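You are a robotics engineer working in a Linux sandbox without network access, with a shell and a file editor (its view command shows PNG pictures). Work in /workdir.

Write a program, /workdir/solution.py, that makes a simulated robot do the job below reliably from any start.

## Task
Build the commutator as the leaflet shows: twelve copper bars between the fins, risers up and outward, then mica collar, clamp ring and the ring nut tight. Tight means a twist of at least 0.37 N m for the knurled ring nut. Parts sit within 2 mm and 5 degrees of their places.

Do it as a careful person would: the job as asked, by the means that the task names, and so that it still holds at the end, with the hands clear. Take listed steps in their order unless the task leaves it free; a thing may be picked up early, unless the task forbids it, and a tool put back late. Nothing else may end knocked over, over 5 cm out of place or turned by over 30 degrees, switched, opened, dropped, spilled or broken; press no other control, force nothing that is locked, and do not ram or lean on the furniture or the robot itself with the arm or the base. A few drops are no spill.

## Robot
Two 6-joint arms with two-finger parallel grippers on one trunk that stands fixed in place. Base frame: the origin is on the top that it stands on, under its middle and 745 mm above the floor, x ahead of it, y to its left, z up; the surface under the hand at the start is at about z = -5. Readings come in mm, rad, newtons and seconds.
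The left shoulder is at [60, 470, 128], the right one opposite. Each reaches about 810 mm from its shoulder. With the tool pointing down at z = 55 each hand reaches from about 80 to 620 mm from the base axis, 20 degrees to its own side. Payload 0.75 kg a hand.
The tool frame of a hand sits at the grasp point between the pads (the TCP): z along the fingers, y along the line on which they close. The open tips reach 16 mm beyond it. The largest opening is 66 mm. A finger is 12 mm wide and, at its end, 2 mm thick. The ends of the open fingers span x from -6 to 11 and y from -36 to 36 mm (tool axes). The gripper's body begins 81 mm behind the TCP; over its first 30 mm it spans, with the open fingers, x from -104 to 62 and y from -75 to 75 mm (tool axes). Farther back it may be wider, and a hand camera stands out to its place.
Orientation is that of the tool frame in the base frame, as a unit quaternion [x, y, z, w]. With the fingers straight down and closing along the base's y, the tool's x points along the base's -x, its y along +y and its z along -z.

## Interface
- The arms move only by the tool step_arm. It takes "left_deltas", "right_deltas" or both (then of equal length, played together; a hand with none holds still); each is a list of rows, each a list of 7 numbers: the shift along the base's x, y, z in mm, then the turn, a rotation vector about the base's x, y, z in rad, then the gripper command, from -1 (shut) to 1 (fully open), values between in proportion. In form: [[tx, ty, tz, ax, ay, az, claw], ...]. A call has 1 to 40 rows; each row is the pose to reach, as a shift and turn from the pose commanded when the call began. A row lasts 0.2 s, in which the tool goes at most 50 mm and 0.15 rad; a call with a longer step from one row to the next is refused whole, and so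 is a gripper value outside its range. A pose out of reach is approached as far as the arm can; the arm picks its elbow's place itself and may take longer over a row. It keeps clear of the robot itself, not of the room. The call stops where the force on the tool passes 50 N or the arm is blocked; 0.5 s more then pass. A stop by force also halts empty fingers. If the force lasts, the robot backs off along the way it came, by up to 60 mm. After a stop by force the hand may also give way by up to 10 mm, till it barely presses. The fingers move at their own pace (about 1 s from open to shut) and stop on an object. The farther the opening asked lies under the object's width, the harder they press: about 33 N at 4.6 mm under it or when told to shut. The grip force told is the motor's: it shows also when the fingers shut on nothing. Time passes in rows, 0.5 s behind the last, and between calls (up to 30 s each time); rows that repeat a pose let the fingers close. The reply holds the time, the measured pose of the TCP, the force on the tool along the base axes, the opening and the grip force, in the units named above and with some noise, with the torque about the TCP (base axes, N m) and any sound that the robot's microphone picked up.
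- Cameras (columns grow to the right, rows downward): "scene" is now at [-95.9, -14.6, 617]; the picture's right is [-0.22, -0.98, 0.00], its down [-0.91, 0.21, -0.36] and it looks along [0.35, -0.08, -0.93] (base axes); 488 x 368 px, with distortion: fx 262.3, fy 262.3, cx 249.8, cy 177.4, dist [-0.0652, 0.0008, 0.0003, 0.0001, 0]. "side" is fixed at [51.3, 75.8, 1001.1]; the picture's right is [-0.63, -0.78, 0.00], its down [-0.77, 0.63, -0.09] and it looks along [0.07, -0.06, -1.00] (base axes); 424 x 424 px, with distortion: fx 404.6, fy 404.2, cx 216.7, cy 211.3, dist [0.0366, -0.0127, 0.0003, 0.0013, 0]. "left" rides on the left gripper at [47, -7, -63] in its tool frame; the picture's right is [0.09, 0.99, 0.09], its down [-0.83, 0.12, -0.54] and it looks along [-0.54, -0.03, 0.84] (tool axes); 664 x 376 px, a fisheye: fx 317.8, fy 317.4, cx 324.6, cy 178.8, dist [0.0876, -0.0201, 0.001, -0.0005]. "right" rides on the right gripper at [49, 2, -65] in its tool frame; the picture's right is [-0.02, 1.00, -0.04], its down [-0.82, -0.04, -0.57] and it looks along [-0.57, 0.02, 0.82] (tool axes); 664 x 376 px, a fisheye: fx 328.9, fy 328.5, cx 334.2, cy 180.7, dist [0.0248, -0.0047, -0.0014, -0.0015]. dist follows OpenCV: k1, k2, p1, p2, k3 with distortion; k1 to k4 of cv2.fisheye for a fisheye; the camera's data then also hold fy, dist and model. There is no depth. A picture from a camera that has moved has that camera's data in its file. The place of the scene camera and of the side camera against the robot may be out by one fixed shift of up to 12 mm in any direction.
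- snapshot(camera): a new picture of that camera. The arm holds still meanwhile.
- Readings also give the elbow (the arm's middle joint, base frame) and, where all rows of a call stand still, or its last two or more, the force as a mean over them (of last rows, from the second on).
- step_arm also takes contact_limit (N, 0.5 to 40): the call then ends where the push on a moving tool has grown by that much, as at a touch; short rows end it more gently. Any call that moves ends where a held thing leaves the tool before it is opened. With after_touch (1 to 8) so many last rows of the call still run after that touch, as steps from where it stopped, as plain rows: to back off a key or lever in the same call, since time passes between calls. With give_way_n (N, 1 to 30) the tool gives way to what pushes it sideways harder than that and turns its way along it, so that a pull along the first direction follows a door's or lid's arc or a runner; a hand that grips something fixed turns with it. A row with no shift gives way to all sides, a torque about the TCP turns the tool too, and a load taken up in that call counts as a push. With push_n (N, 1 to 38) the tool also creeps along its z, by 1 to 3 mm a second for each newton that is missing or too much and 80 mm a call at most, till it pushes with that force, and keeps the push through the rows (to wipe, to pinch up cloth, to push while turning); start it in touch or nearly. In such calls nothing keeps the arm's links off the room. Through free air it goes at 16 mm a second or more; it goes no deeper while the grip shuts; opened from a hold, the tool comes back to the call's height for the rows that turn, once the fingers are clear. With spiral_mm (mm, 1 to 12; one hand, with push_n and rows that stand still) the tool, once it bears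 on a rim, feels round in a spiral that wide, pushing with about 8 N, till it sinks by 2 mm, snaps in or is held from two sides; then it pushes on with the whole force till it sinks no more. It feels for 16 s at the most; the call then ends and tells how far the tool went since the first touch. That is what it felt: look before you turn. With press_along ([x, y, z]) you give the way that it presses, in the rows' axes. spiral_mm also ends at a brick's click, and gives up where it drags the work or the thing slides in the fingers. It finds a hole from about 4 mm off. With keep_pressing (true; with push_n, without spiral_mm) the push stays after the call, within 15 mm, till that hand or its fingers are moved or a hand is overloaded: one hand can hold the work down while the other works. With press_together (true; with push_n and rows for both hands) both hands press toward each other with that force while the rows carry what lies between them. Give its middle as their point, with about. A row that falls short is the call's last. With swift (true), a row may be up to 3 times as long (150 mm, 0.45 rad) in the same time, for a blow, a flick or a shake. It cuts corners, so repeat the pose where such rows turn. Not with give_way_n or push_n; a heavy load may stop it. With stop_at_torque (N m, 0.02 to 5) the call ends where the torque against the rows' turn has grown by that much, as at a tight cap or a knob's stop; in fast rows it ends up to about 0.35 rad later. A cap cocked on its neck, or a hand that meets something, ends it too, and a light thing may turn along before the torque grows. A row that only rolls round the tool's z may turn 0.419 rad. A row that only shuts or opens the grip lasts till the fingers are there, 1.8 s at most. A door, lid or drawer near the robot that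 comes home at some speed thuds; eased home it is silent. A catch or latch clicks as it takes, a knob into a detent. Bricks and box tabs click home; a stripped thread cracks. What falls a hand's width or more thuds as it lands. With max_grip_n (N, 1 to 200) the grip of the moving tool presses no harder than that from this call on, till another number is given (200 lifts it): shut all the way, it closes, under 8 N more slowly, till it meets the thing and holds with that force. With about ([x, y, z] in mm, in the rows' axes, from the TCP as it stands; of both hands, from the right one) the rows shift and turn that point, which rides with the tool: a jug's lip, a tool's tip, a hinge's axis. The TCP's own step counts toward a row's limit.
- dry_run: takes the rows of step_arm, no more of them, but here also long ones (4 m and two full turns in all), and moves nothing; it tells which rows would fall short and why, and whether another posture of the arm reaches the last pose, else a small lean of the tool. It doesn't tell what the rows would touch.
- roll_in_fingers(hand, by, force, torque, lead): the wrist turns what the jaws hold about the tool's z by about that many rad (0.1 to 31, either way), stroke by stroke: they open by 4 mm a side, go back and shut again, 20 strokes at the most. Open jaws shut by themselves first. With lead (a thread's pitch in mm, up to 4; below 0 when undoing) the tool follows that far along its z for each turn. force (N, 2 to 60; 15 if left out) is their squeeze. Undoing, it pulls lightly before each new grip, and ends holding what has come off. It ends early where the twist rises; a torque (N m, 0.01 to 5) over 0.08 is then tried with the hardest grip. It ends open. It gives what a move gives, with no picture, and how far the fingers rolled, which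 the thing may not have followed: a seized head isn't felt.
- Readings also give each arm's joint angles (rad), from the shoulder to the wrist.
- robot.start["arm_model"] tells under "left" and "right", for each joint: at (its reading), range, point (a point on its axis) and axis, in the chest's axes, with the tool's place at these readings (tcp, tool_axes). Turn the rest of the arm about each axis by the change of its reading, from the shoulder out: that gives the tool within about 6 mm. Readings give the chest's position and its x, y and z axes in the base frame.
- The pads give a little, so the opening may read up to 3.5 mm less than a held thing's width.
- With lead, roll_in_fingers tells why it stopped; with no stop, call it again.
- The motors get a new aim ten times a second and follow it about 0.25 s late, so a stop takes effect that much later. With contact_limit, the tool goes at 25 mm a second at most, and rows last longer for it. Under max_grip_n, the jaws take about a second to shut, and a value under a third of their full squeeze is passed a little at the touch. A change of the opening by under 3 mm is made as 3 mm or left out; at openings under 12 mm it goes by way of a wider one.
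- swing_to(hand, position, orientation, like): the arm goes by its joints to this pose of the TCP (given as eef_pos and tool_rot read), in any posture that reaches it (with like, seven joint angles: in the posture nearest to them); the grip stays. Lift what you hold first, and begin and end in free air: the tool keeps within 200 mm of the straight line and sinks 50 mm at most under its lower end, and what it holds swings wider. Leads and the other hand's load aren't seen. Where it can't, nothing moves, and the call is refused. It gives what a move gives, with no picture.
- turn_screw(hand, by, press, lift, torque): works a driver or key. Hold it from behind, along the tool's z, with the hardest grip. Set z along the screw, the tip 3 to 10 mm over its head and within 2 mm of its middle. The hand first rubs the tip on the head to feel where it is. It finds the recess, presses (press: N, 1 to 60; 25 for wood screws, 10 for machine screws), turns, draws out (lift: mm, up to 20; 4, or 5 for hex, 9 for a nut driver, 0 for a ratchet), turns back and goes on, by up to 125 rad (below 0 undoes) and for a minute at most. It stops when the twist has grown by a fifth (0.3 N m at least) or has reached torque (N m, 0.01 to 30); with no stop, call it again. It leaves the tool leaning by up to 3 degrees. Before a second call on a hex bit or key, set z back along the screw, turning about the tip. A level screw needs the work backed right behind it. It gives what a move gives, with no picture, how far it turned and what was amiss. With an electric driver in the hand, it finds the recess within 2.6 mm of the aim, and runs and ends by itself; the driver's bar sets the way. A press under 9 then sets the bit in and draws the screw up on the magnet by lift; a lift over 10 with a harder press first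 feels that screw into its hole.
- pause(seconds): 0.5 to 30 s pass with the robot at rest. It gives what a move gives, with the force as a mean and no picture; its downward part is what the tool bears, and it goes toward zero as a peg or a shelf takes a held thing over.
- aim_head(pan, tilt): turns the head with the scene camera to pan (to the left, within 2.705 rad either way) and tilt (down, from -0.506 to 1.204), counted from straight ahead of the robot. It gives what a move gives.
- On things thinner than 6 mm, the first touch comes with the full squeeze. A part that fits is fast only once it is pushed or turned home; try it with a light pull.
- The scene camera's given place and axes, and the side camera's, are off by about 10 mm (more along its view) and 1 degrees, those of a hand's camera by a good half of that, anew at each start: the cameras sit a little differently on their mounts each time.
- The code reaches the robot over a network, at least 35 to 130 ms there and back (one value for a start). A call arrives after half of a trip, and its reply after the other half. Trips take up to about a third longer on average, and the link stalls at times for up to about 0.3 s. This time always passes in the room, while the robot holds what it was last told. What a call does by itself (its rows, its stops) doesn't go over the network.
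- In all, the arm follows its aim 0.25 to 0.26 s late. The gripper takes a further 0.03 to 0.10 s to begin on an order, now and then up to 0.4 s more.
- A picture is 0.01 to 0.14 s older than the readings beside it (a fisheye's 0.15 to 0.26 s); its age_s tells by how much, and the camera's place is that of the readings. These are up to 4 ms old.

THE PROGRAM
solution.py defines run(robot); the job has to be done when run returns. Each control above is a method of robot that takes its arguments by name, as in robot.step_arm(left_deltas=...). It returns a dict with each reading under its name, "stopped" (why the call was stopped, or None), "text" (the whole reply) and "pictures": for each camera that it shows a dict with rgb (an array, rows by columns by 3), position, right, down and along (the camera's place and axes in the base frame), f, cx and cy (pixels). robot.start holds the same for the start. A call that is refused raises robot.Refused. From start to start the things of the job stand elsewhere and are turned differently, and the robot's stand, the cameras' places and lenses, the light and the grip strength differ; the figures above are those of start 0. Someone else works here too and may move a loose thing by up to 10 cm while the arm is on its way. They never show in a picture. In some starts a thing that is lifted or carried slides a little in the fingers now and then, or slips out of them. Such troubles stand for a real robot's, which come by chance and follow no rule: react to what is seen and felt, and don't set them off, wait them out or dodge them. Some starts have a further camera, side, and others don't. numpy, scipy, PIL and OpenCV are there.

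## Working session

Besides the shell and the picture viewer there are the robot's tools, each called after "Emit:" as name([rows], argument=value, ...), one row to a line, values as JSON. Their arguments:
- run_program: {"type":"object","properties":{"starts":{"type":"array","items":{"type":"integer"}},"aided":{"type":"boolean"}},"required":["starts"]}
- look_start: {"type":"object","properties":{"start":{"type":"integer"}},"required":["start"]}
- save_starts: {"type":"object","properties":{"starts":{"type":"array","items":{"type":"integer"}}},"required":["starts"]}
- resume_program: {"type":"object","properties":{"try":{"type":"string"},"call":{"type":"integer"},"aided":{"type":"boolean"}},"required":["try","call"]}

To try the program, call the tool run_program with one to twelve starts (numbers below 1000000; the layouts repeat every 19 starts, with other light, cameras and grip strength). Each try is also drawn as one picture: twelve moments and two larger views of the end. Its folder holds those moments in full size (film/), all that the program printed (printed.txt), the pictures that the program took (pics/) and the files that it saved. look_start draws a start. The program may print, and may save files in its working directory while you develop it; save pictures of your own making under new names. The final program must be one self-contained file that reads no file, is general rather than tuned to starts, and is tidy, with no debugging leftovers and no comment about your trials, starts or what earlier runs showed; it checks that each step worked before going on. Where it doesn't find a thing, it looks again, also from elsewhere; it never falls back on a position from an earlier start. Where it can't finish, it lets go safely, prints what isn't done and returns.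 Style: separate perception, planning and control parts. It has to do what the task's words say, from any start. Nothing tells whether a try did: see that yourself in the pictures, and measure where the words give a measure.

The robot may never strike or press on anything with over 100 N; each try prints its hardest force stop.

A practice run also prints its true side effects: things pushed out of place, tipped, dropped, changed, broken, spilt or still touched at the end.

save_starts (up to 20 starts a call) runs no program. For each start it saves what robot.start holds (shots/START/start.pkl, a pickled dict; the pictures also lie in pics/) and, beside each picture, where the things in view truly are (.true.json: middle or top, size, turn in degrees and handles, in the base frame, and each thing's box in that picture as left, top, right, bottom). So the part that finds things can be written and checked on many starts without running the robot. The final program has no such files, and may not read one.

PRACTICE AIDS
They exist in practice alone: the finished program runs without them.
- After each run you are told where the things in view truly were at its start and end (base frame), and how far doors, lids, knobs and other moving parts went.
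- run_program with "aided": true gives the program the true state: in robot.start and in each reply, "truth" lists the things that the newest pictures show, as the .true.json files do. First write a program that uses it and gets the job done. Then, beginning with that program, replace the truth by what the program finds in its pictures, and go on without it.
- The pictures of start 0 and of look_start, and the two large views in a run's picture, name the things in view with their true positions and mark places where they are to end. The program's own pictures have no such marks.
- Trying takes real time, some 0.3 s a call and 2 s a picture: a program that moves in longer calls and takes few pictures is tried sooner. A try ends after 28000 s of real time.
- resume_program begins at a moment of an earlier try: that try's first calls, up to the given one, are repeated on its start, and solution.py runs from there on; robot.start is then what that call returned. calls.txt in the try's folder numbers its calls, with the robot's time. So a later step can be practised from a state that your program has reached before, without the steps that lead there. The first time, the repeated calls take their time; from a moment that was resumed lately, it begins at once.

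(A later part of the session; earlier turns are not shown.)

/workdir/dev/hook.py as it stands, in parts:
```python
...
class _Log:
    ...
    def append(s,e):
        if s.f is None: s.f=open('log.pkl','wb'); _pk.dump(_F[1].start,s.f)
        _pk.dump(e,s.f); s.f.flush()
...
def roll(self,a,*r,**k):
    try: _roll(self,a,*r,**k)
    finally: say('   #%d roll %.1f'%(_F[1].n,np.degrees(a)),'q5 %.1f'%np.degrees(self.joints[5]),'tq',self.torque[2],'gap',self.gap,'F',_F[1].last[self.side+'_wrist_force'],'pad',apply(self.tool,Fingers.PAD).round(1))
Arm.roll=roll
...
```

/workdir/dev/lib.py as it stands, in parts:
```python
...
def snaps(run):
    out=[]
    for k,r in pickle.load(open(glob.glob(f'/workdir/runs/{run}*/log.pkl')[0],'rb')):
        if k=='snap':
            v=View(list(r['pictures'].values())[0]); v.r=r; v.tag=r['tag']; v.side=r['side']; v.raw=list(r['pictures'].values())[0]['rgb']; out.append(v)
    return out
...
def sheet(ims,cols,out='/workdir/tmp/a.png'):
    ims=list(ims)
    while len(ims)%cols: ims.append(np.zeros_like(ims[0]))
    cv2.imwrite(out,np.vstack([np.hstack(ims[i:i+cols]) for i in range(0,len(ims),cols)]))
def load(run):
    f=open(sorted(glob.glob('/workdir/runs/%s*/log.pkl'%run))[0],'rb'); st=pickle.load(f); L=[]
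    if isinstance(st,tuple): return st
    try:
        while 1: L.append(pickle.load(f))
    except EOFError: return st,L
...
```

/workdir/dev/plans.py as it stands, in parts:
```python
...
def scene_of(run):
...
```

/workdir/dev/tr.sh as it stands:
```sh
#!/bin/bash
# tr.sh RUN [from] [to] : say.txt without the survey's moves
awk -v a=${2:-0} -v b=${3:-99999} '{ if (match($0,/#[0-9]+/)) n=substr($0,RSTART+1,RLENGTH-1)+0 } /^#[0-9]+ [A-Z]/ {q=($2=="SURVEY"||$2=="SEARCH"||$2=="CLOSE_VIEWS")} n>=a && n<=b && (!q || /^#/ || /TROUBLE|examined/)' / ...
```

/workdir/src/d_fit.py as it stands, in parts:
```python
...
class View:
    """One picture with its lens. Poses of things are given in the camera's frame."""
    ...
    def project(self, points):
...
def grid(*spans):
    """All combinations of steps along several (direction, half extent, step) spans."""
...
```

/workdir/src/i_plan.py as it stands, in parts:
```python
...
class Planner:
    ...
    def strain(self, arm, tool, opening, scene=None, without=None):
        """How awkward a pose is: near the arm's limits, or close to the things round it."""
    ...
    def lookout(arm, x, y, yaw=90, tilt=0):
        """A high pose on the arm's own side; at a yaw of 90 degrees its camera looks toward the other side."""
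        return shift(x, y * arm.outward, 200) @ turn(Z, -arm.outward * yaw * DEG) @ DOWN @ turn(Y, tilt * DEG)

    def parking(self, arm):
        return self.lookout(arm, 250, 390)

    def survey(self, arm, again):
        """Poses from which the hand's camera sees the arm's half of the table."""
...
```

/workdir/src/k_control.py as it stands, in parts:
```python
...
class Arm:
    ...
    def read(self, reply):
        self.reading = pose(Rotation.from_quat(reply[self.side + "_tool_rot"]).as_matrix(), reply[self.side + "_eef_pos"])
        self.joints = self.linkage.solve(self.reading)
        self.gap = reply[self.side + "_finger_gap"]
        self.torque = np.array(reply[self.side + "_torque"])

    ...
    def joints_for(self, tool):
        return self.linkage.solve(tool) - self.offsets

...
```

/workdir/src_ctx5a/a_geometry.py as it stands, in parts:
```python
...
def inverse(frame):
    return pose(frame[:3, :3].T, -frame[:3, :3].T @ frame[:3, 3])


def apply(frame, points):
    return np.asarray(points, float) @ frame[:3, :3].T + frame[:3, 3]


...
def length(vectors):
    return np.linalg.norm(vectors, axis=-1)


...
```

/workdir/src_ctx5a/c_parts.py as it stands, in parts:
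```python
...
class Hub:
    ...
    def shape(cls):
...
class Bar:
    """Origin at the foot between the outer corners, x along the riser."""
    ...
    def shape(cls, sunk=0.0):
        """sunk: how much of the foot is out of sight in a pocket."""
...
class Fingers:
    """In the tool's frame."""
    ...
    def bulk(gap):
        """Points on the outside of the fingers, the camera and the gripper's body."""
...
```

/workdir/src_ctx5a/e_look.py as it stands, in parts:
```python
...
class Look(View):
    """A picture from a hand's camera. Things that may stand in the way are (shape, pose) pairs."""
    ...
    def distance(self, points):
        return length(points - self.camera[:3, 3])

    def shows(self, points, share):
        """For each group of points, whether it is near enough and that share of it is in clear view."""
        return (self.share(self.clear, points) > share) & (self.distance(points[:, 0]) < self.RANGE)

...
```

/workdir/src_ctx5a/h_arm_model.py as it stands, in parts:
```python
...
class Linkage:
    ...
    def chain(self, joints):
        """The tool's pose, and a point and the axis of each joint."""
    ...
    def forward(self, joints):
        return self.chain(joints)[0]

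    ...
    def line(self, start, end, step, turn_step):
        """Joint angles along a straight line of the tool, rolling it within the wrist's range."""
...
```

Emit:
run_program(starts=[9,16,0,7,18,12])

```text
start 9: the program ran to its end; ended at 2682 s after 1071 calls; force stops 0; side effects: none; picture: runs/023_start9/film.png
truly, at the start (base frame, mm): copper bar middle [121.0, 251.0, 22.0], turned 8.0 degrees; copper bar middle [127.0, 209.0, 22.0], turned 20.0 degrees; copper bar middle [133.0, 166.0, 22.0], turned 14.0 degrees; copper bar middle [187.0, 260.0, 22.0], turned 8.0 degrees; copper bar middle [193.0, 218.0, 22.0], turned 8.0 degrees; copper bar middle [198.0, 175.0, 22.0], turned 8.0 degrees; copper bar middle [157.0, -76.0, 22.0], turned 8.0 degrees; copper bar middle [163.0, -118.0, 22.0], turned 8.0 degrees; copper bar middle [169.0, -161.0, 22.0], turned 8.0 degrees; copper bar middle [223.0, -67.0, 22.0], turned 8.0 degrees; copper bar middle [229.0, -109.0, 22.0], turned 8.0 degrees; copper bar middle [235.0, -151.0, 22.0], turned 8.0 degrees; mica collar middle [363.0, -240.0, 2.0], turned 18.0 degrees; steel clamp ring middle [353.0, -47.0, 4.0], turned -77.0 degrees; knurled ring nut middle [353.0, 145.0, -1.0], turned -98.0 degrees; leaflet middle [510.0, 134.0, 131.0], turned -80.0 degrees
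truly, at the end (base frame, mm): copper bar middle [189.0, 104.0, 39.0], turned 99.0 degrees; copper bar middle [170.0, 96.0, 39.0], turned 127.0 degrees; copper bar middle [236.0, 69.0, 39.0], turned 9.0 degrees; copper bar middle [157.0, 79.0, 39.0], turned 158.0 degrees; copper bar middle [227.0, 89.0, 39.0], turned 39.0 degrees; copper bar middle [210.0, 102.0, 39.0], turned 69.0 degrees; copper bar middle [162.0, 38.0, 39.0], turned -141.0 degrees; copper bar middle [154.0, 58.0, 39.0], turned -173.0 degrees; copper bar middle [180.0, 26.0, 39.0], turned -111.0 degrees; copper bar middle [200.0, 23.0, 39.0], turned -82.0 degrees; copper bar middle [232.0, 48.0, 39.0], turned -22.0 degrees; copper bar middle [220.0, 31.0, 39.0], turned -52.0 degrees; mica collar middle [40.0, -155.0, 2.0], turned 72.0 degrees; steel clamp ring middle [353.0, -47.0, 4.0], turned -77.0 degrees; knurled ring nut middle [353.0, 145.0, -1.0], turned -98.0 degrees; pocket block middle [155.0, 214.0, 1.0], turned -83.0 degrees
trouble #130 let go copper bar no 1 at 0.71
trouble #384 let go copper bar no 2 at 0.30
trouble #503 let go copper bar no 3 at 0.91
trouble #648 let go copper bar no 4 at 0.15
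trouble #734 let go mica collar no 5 at 0.24
trouble #827 the mica collar does not go over the shaft
trouble #828 let go mica collar no 6 at 0.24
trouble #870 stopped in row 3 (right hand): the arm was blocked (upper arm on something outside); the c
trouble #929 stopped in row 3 (right hand): the arm was blocked (upper arm on something outside); the c
trouble #968 stopped in row 3 (right hand): the arm was blocked (upper arm on something outside); the c
trouble #1027 stopped in row 3 (right hand): the arm was blocked (upper arm on something outside); the c
trouble #1066 stopped in row 3 (right hand): the arm was blocked (upper arm on something outside); the c
Not done: 1 x mica collar not fitted, 1 x clamp ring not fitted, 1 x ring nut not fitted, ring nut not made tight in its seat (stopped in row 3 (right hand): the arm was blocked (upper arm on something outside); the commanded pose is now the measured one).
cpu 351 MB 247

start 16: the program ran to its end; ended at 1570 s after 609 calls; force stops 0; side effects: none; picture: runs/023_start16/film.png
truly, at the start (base frame, mm): copper bar middle [209.0, 205.0, 23.0], turned -5.0 degrees; copper bar middle [199.0, 165.0, 23.0], turned -14.0 degrees; copper bar middle [189.0, 124.0, 23.0], turned -14.0 degrees; copper bar middle [272.0, 189.0, 23.0], turned -14.0 degrees; copper bar middle [262.0, 149.0, 23.0], turned -14.0 degrees; copper bar middle [252.0, 109.0, 23.0], turned -14.0 degrees; copper bar middle [165.0, -195.0, 23.0], turned 48.0 degrees; copper bar middle [196.0, -223.0, 23.0], turned 48.0 degrees; copper bar middle [227.0, -251.0, 23.0], turned 48.0 degrees; copper bar middle [209.0, -147.0, 23.0], turned 48.0 degrees; copper bar middle [240.0, -175.0, 23.0], turned 48.0 degrees;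 copper bar middle [270.0, -202.0, 23.0], turned 36.0 degrees; mica collar middle [387.0, 143.0, 4.0], turned -104.0 degrees; steel clamp ring middle [397.0, -149.0, 6.0], turned -112.0 degrees; knurled ring nut middle [421.0, -246.0, 1.0], turned -76.0 degrees; pocket block middle [215.0, -202.0, 3.0], turned -42.0 degrees
truly, at the end (base frame, mm): copper bar middle [278.0, 13.0, 40.0], turned 97.0 degrees; copper bar middle [258.0, 5.0, 40.0], turned 128.0 degrees; copper bar middle [246.0, -11.0, 40.0], turned 157.0 degrees; copper bar middle [315.0, -2.0, 40.0], turned 38.0 degrees; copper bar middle [298.0, 10.0, 40.0], turned 68.0 degrees; copper bar middle [286.0, 105.0, 4.0], turned -12.0 degrees; copper bar middle [244.0, -32.0, 40.0], turned -173.0 degrees; copper bar middle [268.0, -63.0, 40.0], turned -111.0 degrees; copper bar middle [307.0, -58.0, 40.0], turned -53.0 degrees; copper bar middle [251.0, -51.0, 40.0], turned -142.0 degrees; copper bar middle [289.0, -66.0, 40.0], turned -81.0 degrees; copper bar middle [320.0, -42.0, 40.0], turned -23.0 degrees; mica collar middle [387.0, 143.0, 4.0], turned -104.0 degrees; steel clamp ring middle [397.0, -149.0, 6.0], turned -112.0 degrees; knurled ring nut middle [421.0, -246.0, 1.0], turned -76.0 degrees; pocket block middle [214.0, -202.0, 3.0], turned -42.0 degrees
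trouble #114 let go copper bar no 1 at 0.95
trouble #368 a copper bar is out of reach
trouble #416 a copper bar is out of reach
trouble #485 a copper bar is out of reach
trouble #534 a copper bar is out of reach
trouble #603 a copper bar is out of reach
Not done: 1 x copper bar not fitted, 1 x mica collar not fitted, 1 x clamp ring not fitted, 1 x ring nut not fitted, ring nut not made tight in its seat (a copper bar is out of reach).
cpu 276 MB 250

start 0: the program ran to its end; ended at 2710 s after 1099 calls; force stops 0; side effects: none; picture: runs/023_start0/film.png
truly, at the start (base frame, mm): copper bar middle [51.0, 187.0, 24.0], turned 44.0 degrees; copper bar middle [87.0, 162.0, 24.0], turned 56.0 degrees; copper bar middle [122.0, 138.0, 24.0], turned 56.0 degrees; copper bar middle [89.0, 241.0, 24.0], turned 56.0 degrees; copper bar middle [124.0, 217.0, 24.0], turned 59.0 degrees; copper bar middle [160.0, 193.0, 24.0], turned 66.0 degrees; copper bar middle [168.0, -170.0, 24.0], turned -1.0 degrees; copper bar middle [168.0, -213.0, 24.0], turned -1.0 degrees; copper bar middle [168.0, -256.0, 24.0], turned -1.0 degrees; copper bar middle [235.0, -171.0, 24.0], turned -1.0 degrees; copper bar middle [234.0, -214.0, 24.0], turned -1.0 degrees; copper bar middle [234.0, -256.0, 24.0], turned -1.0 degrees; mica collar middle [278.0, 192.0, 4.0], turned -59.0 degrees; steel clamp ring middle [351.0, -14.0, 6.0], turned -88.0 degrees; knurled ring nut middle [295.0, -321.0, 1.0], turned 23.0 degrees; leaflet middle [515.0, 111.0, 136.0], turned -75.0 degrees
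truly, at the end (base frame, mm): copper bar middle [189.0, 13.0, 41.0], turned 165.0 degrees; copper bar middle [239.0, 41.0, 41.0], turned 75.0 degrees; copper bar middle [218.0, 41.0, 41.0], turned 105.0 degrees; copper bar middle [199.0, 31.0, 41.0], turned 135.0 degrees; copper bar middle [188.0, -9.0, 41.0], turned -165.0 degrees; copper bar middle [258.0, 30.0, 41.0], turned 45.0 degrees; copper bar middle [199.0, -27.0, 41.0], turned -135.0 degrees; copper bar middle [217.0, -38.0, 41.0], turned -105.0 degrees; copper bar middle [238.0, -38.0, 41.0], turned -76.0 degrees; copper bar middle [257.0, -28.0, 41.0], turned -46.0 degrees; copper bar middle [268.0, 12.0, 41.0], turned 15.0 degrees; copper bar middle [268.0, -10.0, 41.0], turned -16.0 degrees; mica collar middle [228.0, 2.0, 61.0], turned -88.0 degrees; steel clamp ring middle [228.0, 2.0, 65.0], turned -144.0 degrees; knurled ring nut middle [228.0, 1.0, 82.0], turned 55.0 degrees; pocket block middle [197.0, -213.0, 3.0], turned -91.0 degrees
trouble #72 stopped in row 5 (left hand): the held thing left the tool; the commanded pose is now the 
trouble #152 let go copper bar no 1 at 0.68
trouble #423 let go copper bar no 2 at 0.30
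trouble #583 let go copper bar no 3 at 0.84
trouble #645 stopped in row 4 (left hand): the held thing left the tool; the commanded pose is now the 
trouble #771 let go mica collar no 4 at 0.31
trouble #843 let go clamp ring no 5 at 0.60
trouble #935 let go ring nut no 6 at 0.10
twist 0.61
Done: twelve bars, the collar and the clamp ring are fitted, and the ring nut is tight.
cpu 340 MB 248

start 7: the program ran to its end; ended at 1652 s after 727 calls; force stops 0; side effects: none; picture: runs/023_start7/film.png
truly, at the start (base frame, mm): copper bar middle [208.0, 197.0, 24.0], turned -15.0 degrees; copper bar middle [196.0, 155.0, 24.0], turned -15.0 degrees; copper bar middle [185.0, 113.0, 24.0], turned -15.0 degrees; copper bar middle [273.0, 180.0, 24.0], turned -15.0 degrees; copper bar middle [262.0, 138.0, 24.0], turned -15.0 degrees; copper bar middle [251.0, 96.0, 24.0], turned -26.0 degrees; copper bar middle [169.0, -164.0, 24.0], turned -2.0 degrees; copper bar middle [161.0, -206.0, 24.0], turned -10.0 degrees; copper bar middle [154.0, -249.0, 24.0], turned -10.0 degrees; copper bar middle [236.0, -175.0, 24.0], turned -10.0 degrees; copper bar middle [228.0, -218.0, 24.0], turned -10.0 degrees; copper bar middle [221.0, -261.0, 24.0], turned -10.0 degrees; mica collar middle [313.0, -197.0, 3.0], turned -103.0 degrees; steel clamp ring middle [379.0, 50.0, 5.0], turned 57.0 degrees; knurled ring nut middle [294.0, -288.0, 0.0], turned -94.0 degrees; pocket block middle [224.0, 148.0, 2.0], turned -105.0 degrees
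truly, at the end (base frame, mm): copper bar middle [217.0, 27.0, 41.0], turned 108.0 degrees; copper bar middle [189.0, -4.0, 41.0], turned 169.0 degrees; copper bar middle [199.0, 16.0, 41.0], turned 137.0 degrees; copper bar middle [270.0, 1.0, 41.0], turned 19.0 degrees; copper bar middle [258.0, 19.0, 41.0], turned 49.0 degrees; copper bar middle [239.0, 29.0, 41.0], turned 79.0 degrees; copper bar middle [191.0, -25.0, 41.0], turned -161.0 degrees; copper bar middle [203.0, -43.0, 41.0], turned -131.0 degrees; copper bar middle [222.0, -53.0, 41.0], turned -100.0 degrees; copper bar middle [262.0, -40.0, 41.0], turned -41.0 degrees; copper bar middle [243.0, -52.0, 41.0], turned -72.0 degrees; copper bar middle [272.0, -21.0, 41.0], turned -11.0 degrees; mica collar middle [231.0, -12.0, 61.0], turned -66.0 degrees; steel clamp ring middle [231.0, -13.0, 65.0], turned 90.0 degrees; knurled ring nut middle [230.0, -12.0, 83.0], turned 10.0 degrees; pocket block middle [189.0, -212.0, 2.0], turned -99.0 degrees
trouble #158 let go copper bar no 1 at 0.33
trouble #402 let go mica collar no 2 at 0.32
trouble #475 let go clamp ring no 3 at 0.40
trouble #572 let go ring nut no 4 at 0.67
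twist 0.76
Done: twelve bars, the collar and the clamp ring are fitted, and the ring nut is tight.
cpu 138 MB 247

start 18: the program ran to its end; ended at 2417 s after 994 calls; force stops 0; side effects: none; picture: runs/023_start18/film.png
truly, at the start (base frame, mm): copper bar middle [269.0, 242.0, 21.0], turned -17.0 degrees; copper bar middle [258.0, 201.0, 21.0], turned -24.0 degrees; copper bar middle [244.0, 158.0, 21.0], turned -17.0 degrees; copper bar middle [335.0, 223.0, 21.0], turned -17.0 degrees; copper bar middle [322.0, 180.0, 21.0], turned -29.0 degrees; copper bar middle [310.0, 138.0, 21.0], turned -17.0 degrees; copper bar middle [178.0, -162.0, 21.0], turned -29.0 degrees; copper bar middle [157.0, -200.0, 21.0], turned -24.0 degrees; copper bar middle [136.0, -239.0, 21.0], turned -29.0 degrees; copper bar middle [238.0, -195.0, 21.0], turned -29.0 degrees; copper bar middle [217.0, -233.0, 21.0], turned -27.0 degrees; copper bar middle [196.0, -272.0, 21.0], turned -29.0 degrees; mica collar middle [412.0, 108.0, 0.0], turned -76.0 degrees; steel clamp ring middle [400.0, -151.0, 2.0], turned -90.0 degrees; knurled ring nut middle [390.0, -247.0, -3.0], turned -152.0 degrees; pocket block middle [285.0, 192.0, -1.0], turned -107.0 degrees
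truly, at the end (base frame, mm): copper bar middle [266.0, 56.0, 38.0], turned 110.0 degrees; copper bar middle [239.0, 22.0, 38.0], turned 172.0 degrees; copper bar middle [248.0, 43.0, 38.0], turned 140.0 degrees; copper bar middle [320.0, 31.0, 38.0], turned 20.0 degrees; copper bar middle [307.0, 48.0, 38.0], turned 51.0 degrees; copper bar middle [288.0, 57.0, 38.0], turned 81.0 degrees; copper bar middle [254.0, -18.0, 38.0], turned -128.0 degrees; copper bar middle [241.0, 1.0, 38.0], turned -159.0 degrees; copper bar middle [274.0, -27.0, 38.0], turned -99.0 degrees; copper bar middle [322.0, 9.0, 38.0], turned -10.0 degrees; copper bar middle [314.0, -10.0, 38.0], turned -39.0 degrees; copper bar middle [296.0, -24.0, 38.0], turned -69.0 degrees; mica collar middle [280.0, 15.0, 59.0], turned 36.0 degrees; steel clamp ring middle [280.0, 15.0, 63.0], turned -82.0 degrees; knurled ring nut middle [281.0, 16.0, 81.0], turned 38.0 degrees; pocket block middle [183.0, -214.0, -1.0], turned -119.0 degrees
trouble #24 stopped in row 11 (right hand): the arm was blocked (upper arm on something outside); the 
trouble #338 let go copper bar no 1 at 0.80
trouble #360 stopped in row 11 (right hand): the arm was blocked (upper arm on something outside); the 
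trouble #458 let go mica collar no 2 at 0.19
trouble #480 stopped in row 12 (right hand): the arm was blocked (upper arm on something outside); the 
trouble #583 let go clamp ring no 3 at 0.68
trouble #590 stopped in row 5 (right hand): the arm was blocked (upper arm on something outside); the c
trouble #740 let go ring nut no 4 at 0.38
trouble #744 stopped in row 15 (right hand): the arm was blocked (upper arm on something outside); the 
trouble #813 stopped in row 7 (right hand): the held thing left the tool; the commanded pose is now the
trouble #817 stopped in row 12 (right hand): the arm was blocked (upper arm on something outside); the 
twist 0.8
Done: twelve bars, the collar and the clamp ring are fitted, and the ring nut is tight.
cpu 221 MB 249

start 12: the program ran to its end; ended at 5797 s after 1983 calls; force stops 0; side effects: none; picture: runs/023_start12/film.png
truly, at the start (base frame, mm): copper bar middle [247.0, 161.0, 23.0], turned -47.0 degrees; copper bar middle [216.0, 132.0, 23.0], turned -47.0 degrees; copper bar middle [184.0, 103.0, 23.0], turned -47.0 degrees; copper bar middle [292.0, 111.0, 23.0], turned -38.0 degrees; copper bar middle [261.0, 83.0, 23.0], turned -47.0 degrees; copper bar middle [230.0, 54.0, 23.0], turned -47.0 degrees; copper bar middle [181.0, -195.0, 23.0], turned 15.0 degrees; copper bar middle [192.0, -237.0, 23.0], turned 15.0 degrees; copper bar middle [203.0, -278.0, 23.0], turned 15.0 degrees; copper bar middle [245.0, -178.0, 23.0], turned 24.0 degrees; copper bar middle [256.0, -220.0, 23.0], turned 15.0 degrees; copper bar middle [267.0, -261.0, 23.0], turned 14.0 degrees; mica collar middle [335.0, -196.0, 3.0], turned -85.0 degrees; steel clamp ring middle [448.0, 29.0, 5.0], turned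 6.0 degrees; knurled ring nut middle [281.0, -405.0, -1.0], turned -91.0 degrees; pocket block middle [235.0, 111.0, 2.0], turned -137.0 degrees
truly, at the end (base frame, mm): 
trouble #96 let go copper bar no 1 at 0.47
trouble #262 let go copper bar no 2 at 0.49
trouble #420 let go copper bar no 3 at 0.60
trouble #619 let go mica collar no 4 at 0.36
trouble #711 let go clamp ring no 5 at 0.69
trouble #885 a clamp ring is not where it was seen
trouble #968 a pose is out of reach
trouble #1131 something holds up the right hand
trouble #1236 a pose is out of reach
trouble #1393 a clamp ring is not to be found
trouble #1465 a pose is out of reach
trouble #1617 a clamp ring is not to be found
trouble #1719 a pose is out of reach
trouble #1888 a clamp ring is out of reach
trouble #1977 a pose is out of reach
Not done: 1 x clamp ring not fitted, 1 x ring nut not fitted, ring nut not made tight in its seat (a pose is out of reach).
cpu 1206 MB 255
```

```bash
cd /workdir && python - <<'E'
exec(open('dev/lib.py').read())
for run in('023_start18','023_start9'):
    st,LOG=load(run)
    for k,kw,r,n in LOG:
        if k=='step_arm' and r['stopped'] and 'blocked' in r['stopped']: print(run,n,r['right_eef_pos'],r['right_joint angles'],'elbow',r['right_elbow'],r['right_wrist_force'])
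print(st['arm_model']['right'])
E
dev/tr.sh 023_start9 826 875 | tail -22
```

```text
023_start18 24 [227.7, -389.9, 197.4] [0.579, -0.506, 0.0, 2.161, -0.124, 1.595, -0.915] elbow [-18.0, -521.0, 419.0] [2.0, 3.2, -0.2]
023_start18 360 [225.6, -391.3, 199.4] [0.569, -0.513, 0.0, 2.157, -0.117, 1.609, -0.883] elbow [-20.1, -521.2, 419.2] [-1.0, 0.5, -1.1]
023_start18 480 [225.4, -393.0, 199.5] [0.564, -0.515, 0.0, 2.159, -0.117, 1.611, -0.88] elbow [-20.9, -521.0, 418.1] [1.1, -1.7, 0.1]
023_start18 590 [196.8, -359.3, 193.7] [0.848, -0.449, 0.0, 2.149, -0.15, 1.682, -0.665] elbow [8.9, -527.1, 424.1] [3.0, 3.4, 1.9]
023_start18 744 [206.0, -360.6, 195.0] [0.824, -0.452, 0.0, 2.143, -0.166, 1.658, -0.735] elbow [7.0, -527.0, 424.2] [-1.5, -1.4, -3.1]
023_start18 817 [207.6, -362.6, 189.9] [0.808, -0.454, 0.0, 2.161, -0.166, 1.637, -0.714] elbow [5.9, -525.9, 423.9] [0.1, -1.2, -0.4]
023_start9 870 [193.9, -346.4, 172.2] [0.756, -0.531, 0.0, 2.253, -0.009, 1.489, -0.077] elbow [-13.0, -539.0, 416.9] [-0.2, 1.1, -1.9]
023_start9 929 [193.3, -346.5, 172.4] [0.761, -0.529, 0.0, 2.251, -0.012, 1.496, -0.07] elbow [-11.9, -539.0, 416.9] [-0.5, 1.3, -3.1]
023_start9 968 [193.8, -345.7, 174.0] [0.764, -0.527, 0.0, 2.246, -0.014, 1.496, -0.063] elbow [-12.0, -539.1, 416.9] [1.0, 1.2, 0.5]
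023_start9 1027 [193.6, -344.7, 166.9] [0.756, -0.532, 0.0, 2.272, -0.003, 1.463, -0.01] elbow [-13.2, -539.2, 417.0] [2.8, 0.8, -2.8]
023_start9 1066 [193.5, -345.2, 172.1] [0.759, -0.529, 0.0, 2.253, -0.007, 1.485, -0.065] elbow [-12.2, -539.2, 416.9] [0.6, 1.5, -1.7]
{'at': [0.93462, 0.44942, 0.0, 0.8875, 0.0014, 1.83225, 0.92607], 'range': [[-3.05433, 3.05433], [-1.81514, 1.22173], [0.0, 0.0], [0.03491, 3.10669], [-3.05433, 3.05433], [-1.8326, 2.19911], [-3.05433, 3.05433]], 'point': [[60.0, -470.0, -48.0], [60.0, -470.0, 0.0], [60.0, -470.0, 0.0], [169.3, -322.0, 244.4], [284.9, -165.5, 290.7], [342.7, -87.3, 313.9], [340.9, -89.5, 209.2]], 'axis': [[0.0, 0.0, 1.0], [-0.8044, 0.5941, 0.0], [0.0, 0.0, 0.0], [-0.8044, 0.5941, 0.0], [0.578, 0.7825, 0.2318], [-0.8045, 0.5939, 0.0013], [-0.0174, -0.0214, -0.9996]], 'slides': [False, False, False, False, False, False, False], 'tcp': [339.3, -91.5, 114.2], 'tool_axes': [[-0.9998, -0.0079, 0.0168], [-0.0082, 0.9997, -0.0212], [-0.0166, -0.0213, -0.9996]]}
TROUBLE let go mica collar no 6 at 0.24
#828 FREE
#828 RELEASE 
 #830 grip [8.] gap 7.9 pad [215.5 52.4 154.1]
 #831 r move [225. 47.1 185.4] left [0.5 0. 1.4 0.3 -0.2 -0.2] F [-7.1, -15.5, -5.6] gap 7.9 
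#831 SEEK mica collar
#831 SURVEY
#867 SEARCH 
#867 SUSPECTS mica collar 
 [[48.0, -156.0, -3.0], [199.0, 76.0, 65.0], [191.0, -4.0, 67.0], [198.0, 155.0, 65.0], [235.0, -34.0, 66.0]]
#867 CLOSE_VIEWS 
 examined [48. -156. -3.] 4
TROUBLE stopped in row 3 (right hand): the arm was blocked (upper arm on something outside); the commanded pose is now the measured one
#870 FREE
#870 RELEASE 
 #871 step_arm ['hardest press of base, trunk or arm so far: 57 N', 'stops so far: 1']
 #872 step_arm ['hardest press of base, trunk or arm so far: 57 N', 'stops so far: 1']
 #872 grip [66.] gap 66.0 pad [198.9 -332.5 157.7]
 #873 step_arm ['the right upper arm leant on something, up to 10 N', 'hardest press of base, trunk or arm so far: 57 N', 'stops so far: 1']
 #873 r move [200.9 -331.4 190.7] left [-2.6 -3.2 2.7 -0.5 0.2 3.1] F [2.9, 2.4, -4.4] gap 66.0 
#873 SEEK mica collar
#873 SURVEY
```

View /workdir/runs/023_start18/film.png

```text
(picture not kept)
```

```bash
cd /workdir && grep -c -i "leant\|hardest press" runs/*/say.txt | grep -v ":0"; grep -h -o "step_arm \[.*" runs/02[0-3]*/say.txt runs/01[456]*/say.txt | sed 's/[0-9]\+/N/g' | tr ',' '\n' | sort | uniq -c | sort -rn | head -30; cat > tmp/t3.py <<'E'
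__name__='x'; exec(open('dev/plans.py').read())
sc,P=scene_of('023_start18'); a=P.arms[1]; a.offsets*=0
def info(T):
    e=a.linkage.chain(a.joints_for(T))[1][2]; h=apply(T,Fingers.bulk(66)); return T[:2,3].round().tolist(),'elbow',e[:2].round().tolist(),'hand',h[:,1].min().round()
print('park',*info(P.parking(a)))
for again in (0,1):
    for T in P.survey(a,again): print(again,*info(T))
E
python tmp/t3.py; python - <<'E'
import pickle
print([ (s,pickle.load(open(f'/workdir/shots/{s}/start.pkl','rb'))['right_elbow'][1]) for s in range(19)])
E
```

```text
runs/022_start9/say.txt:1
runs/023_start18/say.txt:743
runs/023_start9/say.txt:137
    877  trunk or arm so far: N N'
    864  'stops so far: N']
    844 step_arm ['hardest press of base
     86 step_arm ['stops so far: N
     72  the hardest at N N']
     36 step_arm ['the right upper arm leant on something
     34  'hardest press of base
     33  up to N N'
     22 step_arm ['stopped in row N (right hand): the torque grew by the amount asked; the commanded pose is now the measured one']
     14  the hardest at N N'
     14  'stopped in row N (left hand): the force on the tool passed its limit at N N (the readings are from after the stop); the commanded pose is now the measured one']
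     13  'stops so far: N'
     11 step_arm ['heard: thud']
     11  'stopped in row N (right hand): the arm was blocked (upper arm on something outside); the commanded pose is now the measured one']
      5 step_arm ["right hand out of reach
      5  approached as far as the arm can: row N (row N: the arm would meet the robot's body; short by N.N mm and N.N rad)"]
      4 step_arm ['stopped in row N (left hand): the torque grew by the amount asked; the commanded pose is now the measured one']
      3 step_arm ['stopped in row N (right hand): the held thing left the tool; the commanded pose is now the measured one']
      3  up to N N']
      2 step_arm ['stopped in row N (left hand): the held thing left the tool; the commanded pose is now the measured one']
      1 step_arm ['heard: thud'
      1  trunk or arm so far: N N']
      1  'stopped in row N (right hand): the held thing left the tool; the commanded pose is now the measured one']
      1  'stopped in row N (left hand): the torque grew by the amount asked; the commanded pose is now the measured one']
park [250.0, -390.0] elbow [-26.0, -506.0] hand -458.0
0 [200.0, -370.0] elbow [-2.0, -538.0] hand -421.0
0 [160.0, -250.0] elbow [37.0, -522.0] hand -318.0
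0 [170.0, -130.0] elbow [78.0, -414.0] hand -198.0
0 [200.0, -10.0] elbow [113.0, -296.0] hand -78.0
0 [330.0, -10.0] elbow [186.0, -256.0] hand -78.0
0 [330.0, -130.0] elbow [144.0, -365.0] hand -198.0
0 [340.0, -250.0] elbow [105.0, -435.0] hand -318.0
0 [360.0, -370.0] elbow [95.0, -453.0] hand -421.0
1 [330.0, -380.0] elbow [79.0, -464.0] hand -455.0
1 [300.0, -240.0] elbow [109.0, -426.0] hand -327.0
1 [300.0, -90.0] elbow [162.0, -317.0] hand -178.0
1 [220.0, -30.0] elbow [113.0, -290.0] hand -114.0
1 [330.0, -130.0] elbow [125.0, -376.0] hand -205.0
1 [180.0, -180.0] elbow [79.0, -430.0] hand -268.0
1 [200.0, -240.0] elbow [44.0, -506.0] hand -322.0
1 [340.0, -340.0] elbow [53.0, -474.0] hand -428.0
1 [260.0, -330.0] elbow [6.0, -498.0] hand -465.0
[(0, -301.1), (1, -304.3), (2, -342.1), (3, -390.1), (4, -440.9), (5, -361.9), (6, -369.8), (7, -397.1), (8, -357.9), (9, -321.9), (10, -359.9), (11, -399.8), (12, -438.1), (13, -283.9), (14, -466.9), (15, -470.0), (16, -351.1), (17, -394.0), (18, -305.9)]
```

```bash
cd /workdir && python - <<'E'
exec(open('dev/lib.py').read())
ims=[]
for s in range(19):
    st=pickle.load(open(f'/workdir/shots/{s}/start.pkl','rb')); p=st['pictures']['scene']; v=View(p)
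    xs,ys=np.mgrid[700:-250:-5,750:-750:-5]; pts=np.c_[xs.ravel(),ys.ravel(),0*xs.ravel()-5]
    px=v.project(apply(inverse(v.given),pts)).reshape(xs.shape+(2,)).astype(np.float32)
    im=cv2.remap(np.ascontiguousarray(p['rgb'][...,::-1]),px,None,cv2.INTER_LINEAR)
    for y in(-550,550): cv2.line(im,((750-y)//5,0),((750-y)//5,190),(0,0,255),1)
    cv2.line(im,(0,40),(300,40),(0,0,255),1)
    cv2.putText(im,str(s),(4,16),0,.5,(0,255,255)); ims.append(im)
sheet(ims,4)
E
```

```text
(no output)
```

View /workdir/tmp/a.png

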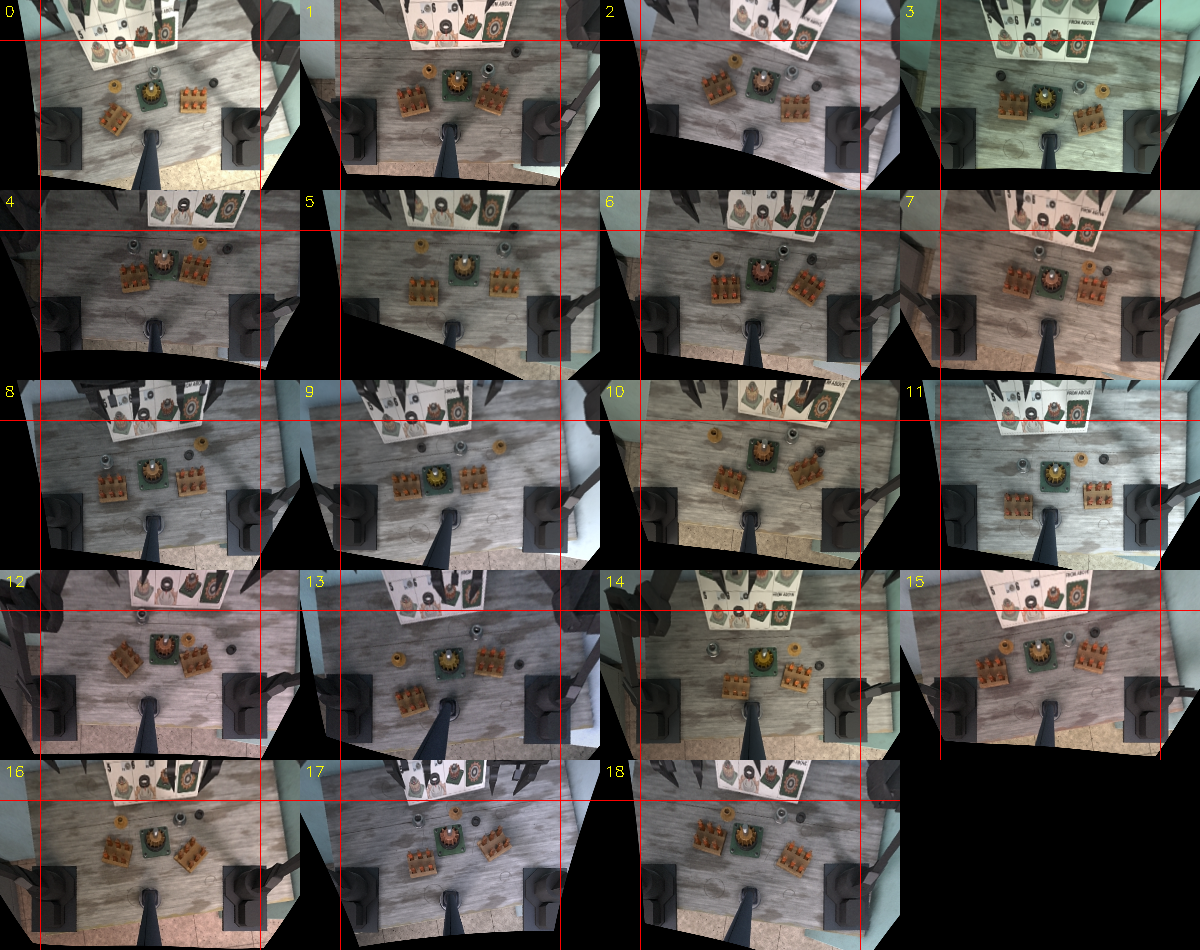

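```bash
cd /workdir && cat > tmp/t3.py <<'E'
__name__='x'; exec(open('dev/plans.py').read())
sc,P=scene_of('023_start18')
st=P.arms[0].robot.start
T=grid((X,280,20),(Y,460,20))+[240,0,0]
T=T[(length(T[:,:2])>90)&~((T[:,0]<200)&(abs(T[:,1])>350))]
pts=Bar.shape(Bar.POCKET).points[::10]
L={}
for a in P.arms: a.offsets*=0; L[a]=Look(st['pictures'][a.side],a)
def out(a,F): return a.outward*(a.linkage.chain(a.joints_for(F))[1][2]-a.linkage.shoulder)[1]
def cover(p):
    c=0
    for a in P.arms:
        l=L[a]; l.joints=a.joints_for(P.lookout(a,*p)); c=c+l.shows(T[:,None]+pts,.8)*np.clip((430-l.distance(T))/100,0,1)
    return c
def report(ps):
    a=P.arms[1]; c=sum(cover(p) for p in ps)
    for p,q in zip(ps,ps[1:]+ps[:1]):
        F=P.lookout(a,*p); path=a.linkage.line(a.joints_for(F),a.joints_for(P.lookout(a,*q)),40,.12)
        print(p,'out %.0f path %.0f'%(out(a,F),max(out(a,a.linkage.forward(j)) for j in path)),'strain',[round(float(P.strain(b,P.lookout(b,*p),66)),1) for b in P.arms],'xmax %.0f'%apply(F,Fingers.bulk(66))[:,0].max(),'roll %.1f'%a.joints_for(F)[5])
    for x in np.unique(T[:,0])[::-2]:
        print('%4d'%x,''.join((lambda m: str(min(9,int(c[m][0]+.3))) if m.any() else ' ')((T[:,0]==x)&(T[:,1]==y)) for y in np.unique(T[:,1])[::-1]))
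E
cat > tmp/t4.py <<'E'
exec(open('tmp/t3.py').read())
report([(x,y,90,15*(y>300)) for x,y in((200, 370), (160, 250), (170, 130), (200, 10), (330, 10), (330, 130), (340, 250), (360, 370))])
report([(360,370,90,15),(340,250,90,0),(330,130,90,0),(330,10,90,0),(200,10,90,0),(170,130,90,0),(170,190,170,0),(260,250,160,0),(340,350,160,0)])
E
python tmp/t4.py
```

```text
(200, 370, 90, 15) out 68 path 68 strain [0.0, 0.0] xmax 275 roll -0.7
(160, 250, 90, 0) out 52 path 41 strain [0.0, 0.0] xmax 235 roll -0.4
(170, 130, 90, 0) out -56 path -68 strain [0.0, 0.0] xmax 245 roll -0.3
(200, 10, 90, 0) out -174 path -176 strain [1.1, 1.1] xmax 275 roll -0.3
(330, 10, 90, 0) out -214 path -105 strain [10000.0, 10000.0] xmax 405 roll -0.5
(330, 130, 90, 0) out -105 path -36 strain [0.0, 0.0] xmax 405 roll -0.7
(340, 250, 90, 0) out -36 path -17 strain [0.0, 0.0] xmax 415 roll -0.9
(360, 370, 90, 15) out -17 path 68 strain [0.0, 0.0] xmax 435 roll -1.1
 520 11111100111111211111222222221111221111110111111
 480 11111100111222111112233222121111132211110111111
 440 11111111222223332323344544332322222222211111111
 400 22222221222333443444666666655434433322212222222
 360 22222211233333444444566666654444543333322222222
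 320 22222211333444455444466666444455454433221222222
 280 22222111334444555566777877666555444443211222222
 240 22222211333334544444566667544445443333211222222
 200 22222221233333444444566666644444533333312222222
 160       22233334444446766667644445433333322      
 120       01223334544335676667543455433332100      
  80       001111112223334     333222112211100      
  40       1011111111111         1111111111001      
   0       1011111221111         1111211111111      
 -40       0111111221111         1111211111100      
(360, 370, 90, 15) out -17 path -18 strain [0.0, 0.0] xmax 435 roll -1.1
(340, 250, 90, 0) out -36 path -40 strain [0.0, 0.0] xmax 415 roll -0.9
(330, 130, 90, 0) out -105 path -114 strain [0.0, 0.0] xmax 405 roll -0.7
(330, 10, 90, 0) out -214 path -174 strain [10000.0, 10000.0] xmax 405 roll -0.5
(200, 10, 90, 0) out -174 path -56 strain [1.1, 1.1] xmax 275 roll -0.3
(170, 130, 90, 0) out -56 path -3 strain [0.0, 0.0] xmax 245 roll -0.3
(170, 190, 170, 0) out -3 path 3 strain [0.1, 0.1] xmax 244 roll -1.8
(260, 250, 160, 0) out 1 path 3 strain [0.1, 0.1] xmax 344 roll -2.0
(340, 350, 160, 0) out -3 path -3 strain [0.1, 0.1] xmax 424 roll -2.4
 520 11111100111111211111222222221111221111110111111
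 480 11111100111222122112233222121112242211110111111
 440 11111111222333333434344544333433333332211111111
 400 11111112333334554444776667766445544333321111111
 360 12222222233333456665677777765666543333322222211
 320 22222222333334566555577777555566553333222222222
 280 22222122334434656666889999777666543443221222222
 240 33223322333334444335688888655444443333222332233
 200 23334443444444555445677887754455644443323322222
 160       33334445555557877888755556544443323      
 120       23233334554444665666544555433332222      
  80       110112224333343     243333322111211      
  40       0000011122222         2223322210000      
   0       0000011222222         1222211100000      
 -40       0000000111112         1111100000000      
```

```bash
cd /workdir && cat > tmp/t4.py <<'E'
exec(open('tmp/t3.py').read())
a=P.arms[1]; C={}
for p in itertools.product(range(110,380,30),range(10,400,30),(-90,-45,0,45,90,135,180,225),(0,15)):
    F=P.lookout(a,*p)
    if np.hypot(*p[:2])>=185 and out(a,F)<8 and max(P.strain(b,P.lookout(b,*p),66) for b in P.arms)<.6 and apply(F,Fingers.bulk(66))[:,0].max()<440 and abs(a.joints_for(F)[5])<2.55: C[p]=cover(p)
print(len(C)); K=list(C); M=np.array([C[k] for k in K])
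w=1/(1+(length(T-[220,0,0])/430)**6)
def val(c): return -(np.exp(-c/1.0)*w).sum(-1)
def best(n,base):
    S=[]
    for it in range(5*n):
        if len(S)==n: S.pop(0)
        c=M[S].sum(0); pen=np.array([sum(3*(abs(k[2]-b[2])<40 and np.hypot(k[0]-b[0],k[1]-b[1])<80) for b in base) for k in K])
        S.append(int((val(c+M)-pen*3).argmax()))
    print(val(M[S].sum(0)))
    return sorted([K[i] for i in S],key=lambda p:np.arctan2(470-p[1],p[0]-60))
A=best(9,[]); report(A); B=best(9,A); report(B)
E
python tmp/t4.py
```

```text
645
-55.16654816348279
(350, 370, 90, 15) out -14 path -0 strain [0.0, 0.0] xmax 425 roll -1.1
(290, 280, -90, 0) out -0 path -0 strain [0.1, 0.1] xmax 365 roll 2.3
(290, 220, 45, 0) out -31 path -31 strain [0.0, 0.0] xmax 417 roll 0.0
(290, 160, -45, 0) out -70 path -5 strain [0.1, 0.1] xmax 417 roll 1.7
(260, 190, -90, 15) out -5 path -5 strain [0.1, 0.1] xmax 335 roll 2.4
(290, 70, 90, 0) out -140 path -91 strain [0.0, 0.0] xmax 365 roll -0.5
(230, 160, 90, 15) out -91 path -20 strain [0.0, 0.0] xmax 305 roll -0.4
(110, 190, 135, 15) out -20 path -16 strain [0.0, 0.0] xmax 191 roll -0.8
(110, 160, 225, 0) out -16 path 10 strain [0.1, 0.1] xmax 207 roll -2.5
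 520 11112211111211112211212221111122110111111221111
 480 11111222222332222323222322223232222322221211111
 440 11122222343344333334333233223343333334422321111
 400 11222233445445543445423233435534455455433222211
 360 22222334445545553454445544445545554555443334221
 320 22223345566655553454444444446546554565555432222
 280 22233323446755555464444444445466655676332333222
 240 22233333344555654565444544556466554544333333221
 200 12233344444556644554344333346444556544444433221
 160       23444543454433334443333434455544443      
 120       23334444445553322322345544455533323      
  80       222344444455443     444444455433222      
  40       2332323333343         3433333222222      
   0       2223222233332         3333322212221      
 -40       1111111111112         2111111111111      
-60.659894916219486
(260, 310, 90, 15) out 4 path 4 strain [0.0, 0.0] xmax 335 roll -0.7
(290, 280, -45, 0) out -0 path -1 strain [0.0, 0.0] xmax 417 roll 1.5
(320, 220, 0, 0) out -43 path -43 strain [0.0, 0.0] xmax 424 roll 0.8
(350, 100, -90, 15) out -97 path -20 strain [0.1, 0.1] xmax 425 roll 2.4
(230, 250, 90, 15) out -20 path -20 strain [0.0, 0.0] xmax 305 roll -0.6
(290, 70, -45, 0) out -140 path 1 strain [0.1, 0.1] xmax 417 roll 1.8
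(170, 250, 45, 15) out 1 path 1 strain [0.0, 0.0] xmax 309 roll 0.3
(140, 130, -45, 15) out -26 path -16 strain [0.1, 0.1] xmax 279 roll 1.9
(110, 160, 180, 0) out -16 path 9 strain [0.1, 0.1] xmax 178 roll -1.7
 520 00001111111111111211111111111221111111111100000
 480 00111222221122222321222222222222222112222211110
 440 00112223333343332222223332222223323332333221110
 400 11122233533444443343344344324444444433433332211
 360 12233344544556655444555455544345566644554433321
 320 22244444456767866554446665445555666775544543222
 280 11234454456776776665555456556567766765445444211
 240 11133345454555555454443534545455555555544344211
 200 11233345545555555653444433455555555533554333221
 160       65544533444333445555445643333433454      
 120       34433444332234444344333343344434445      
  80       333433334333333     333334433334333      
  40       2332434333333         3333344323332      
   0       1222213333322         2333332122221      
 -40       1111122332211         1113322211111      
```

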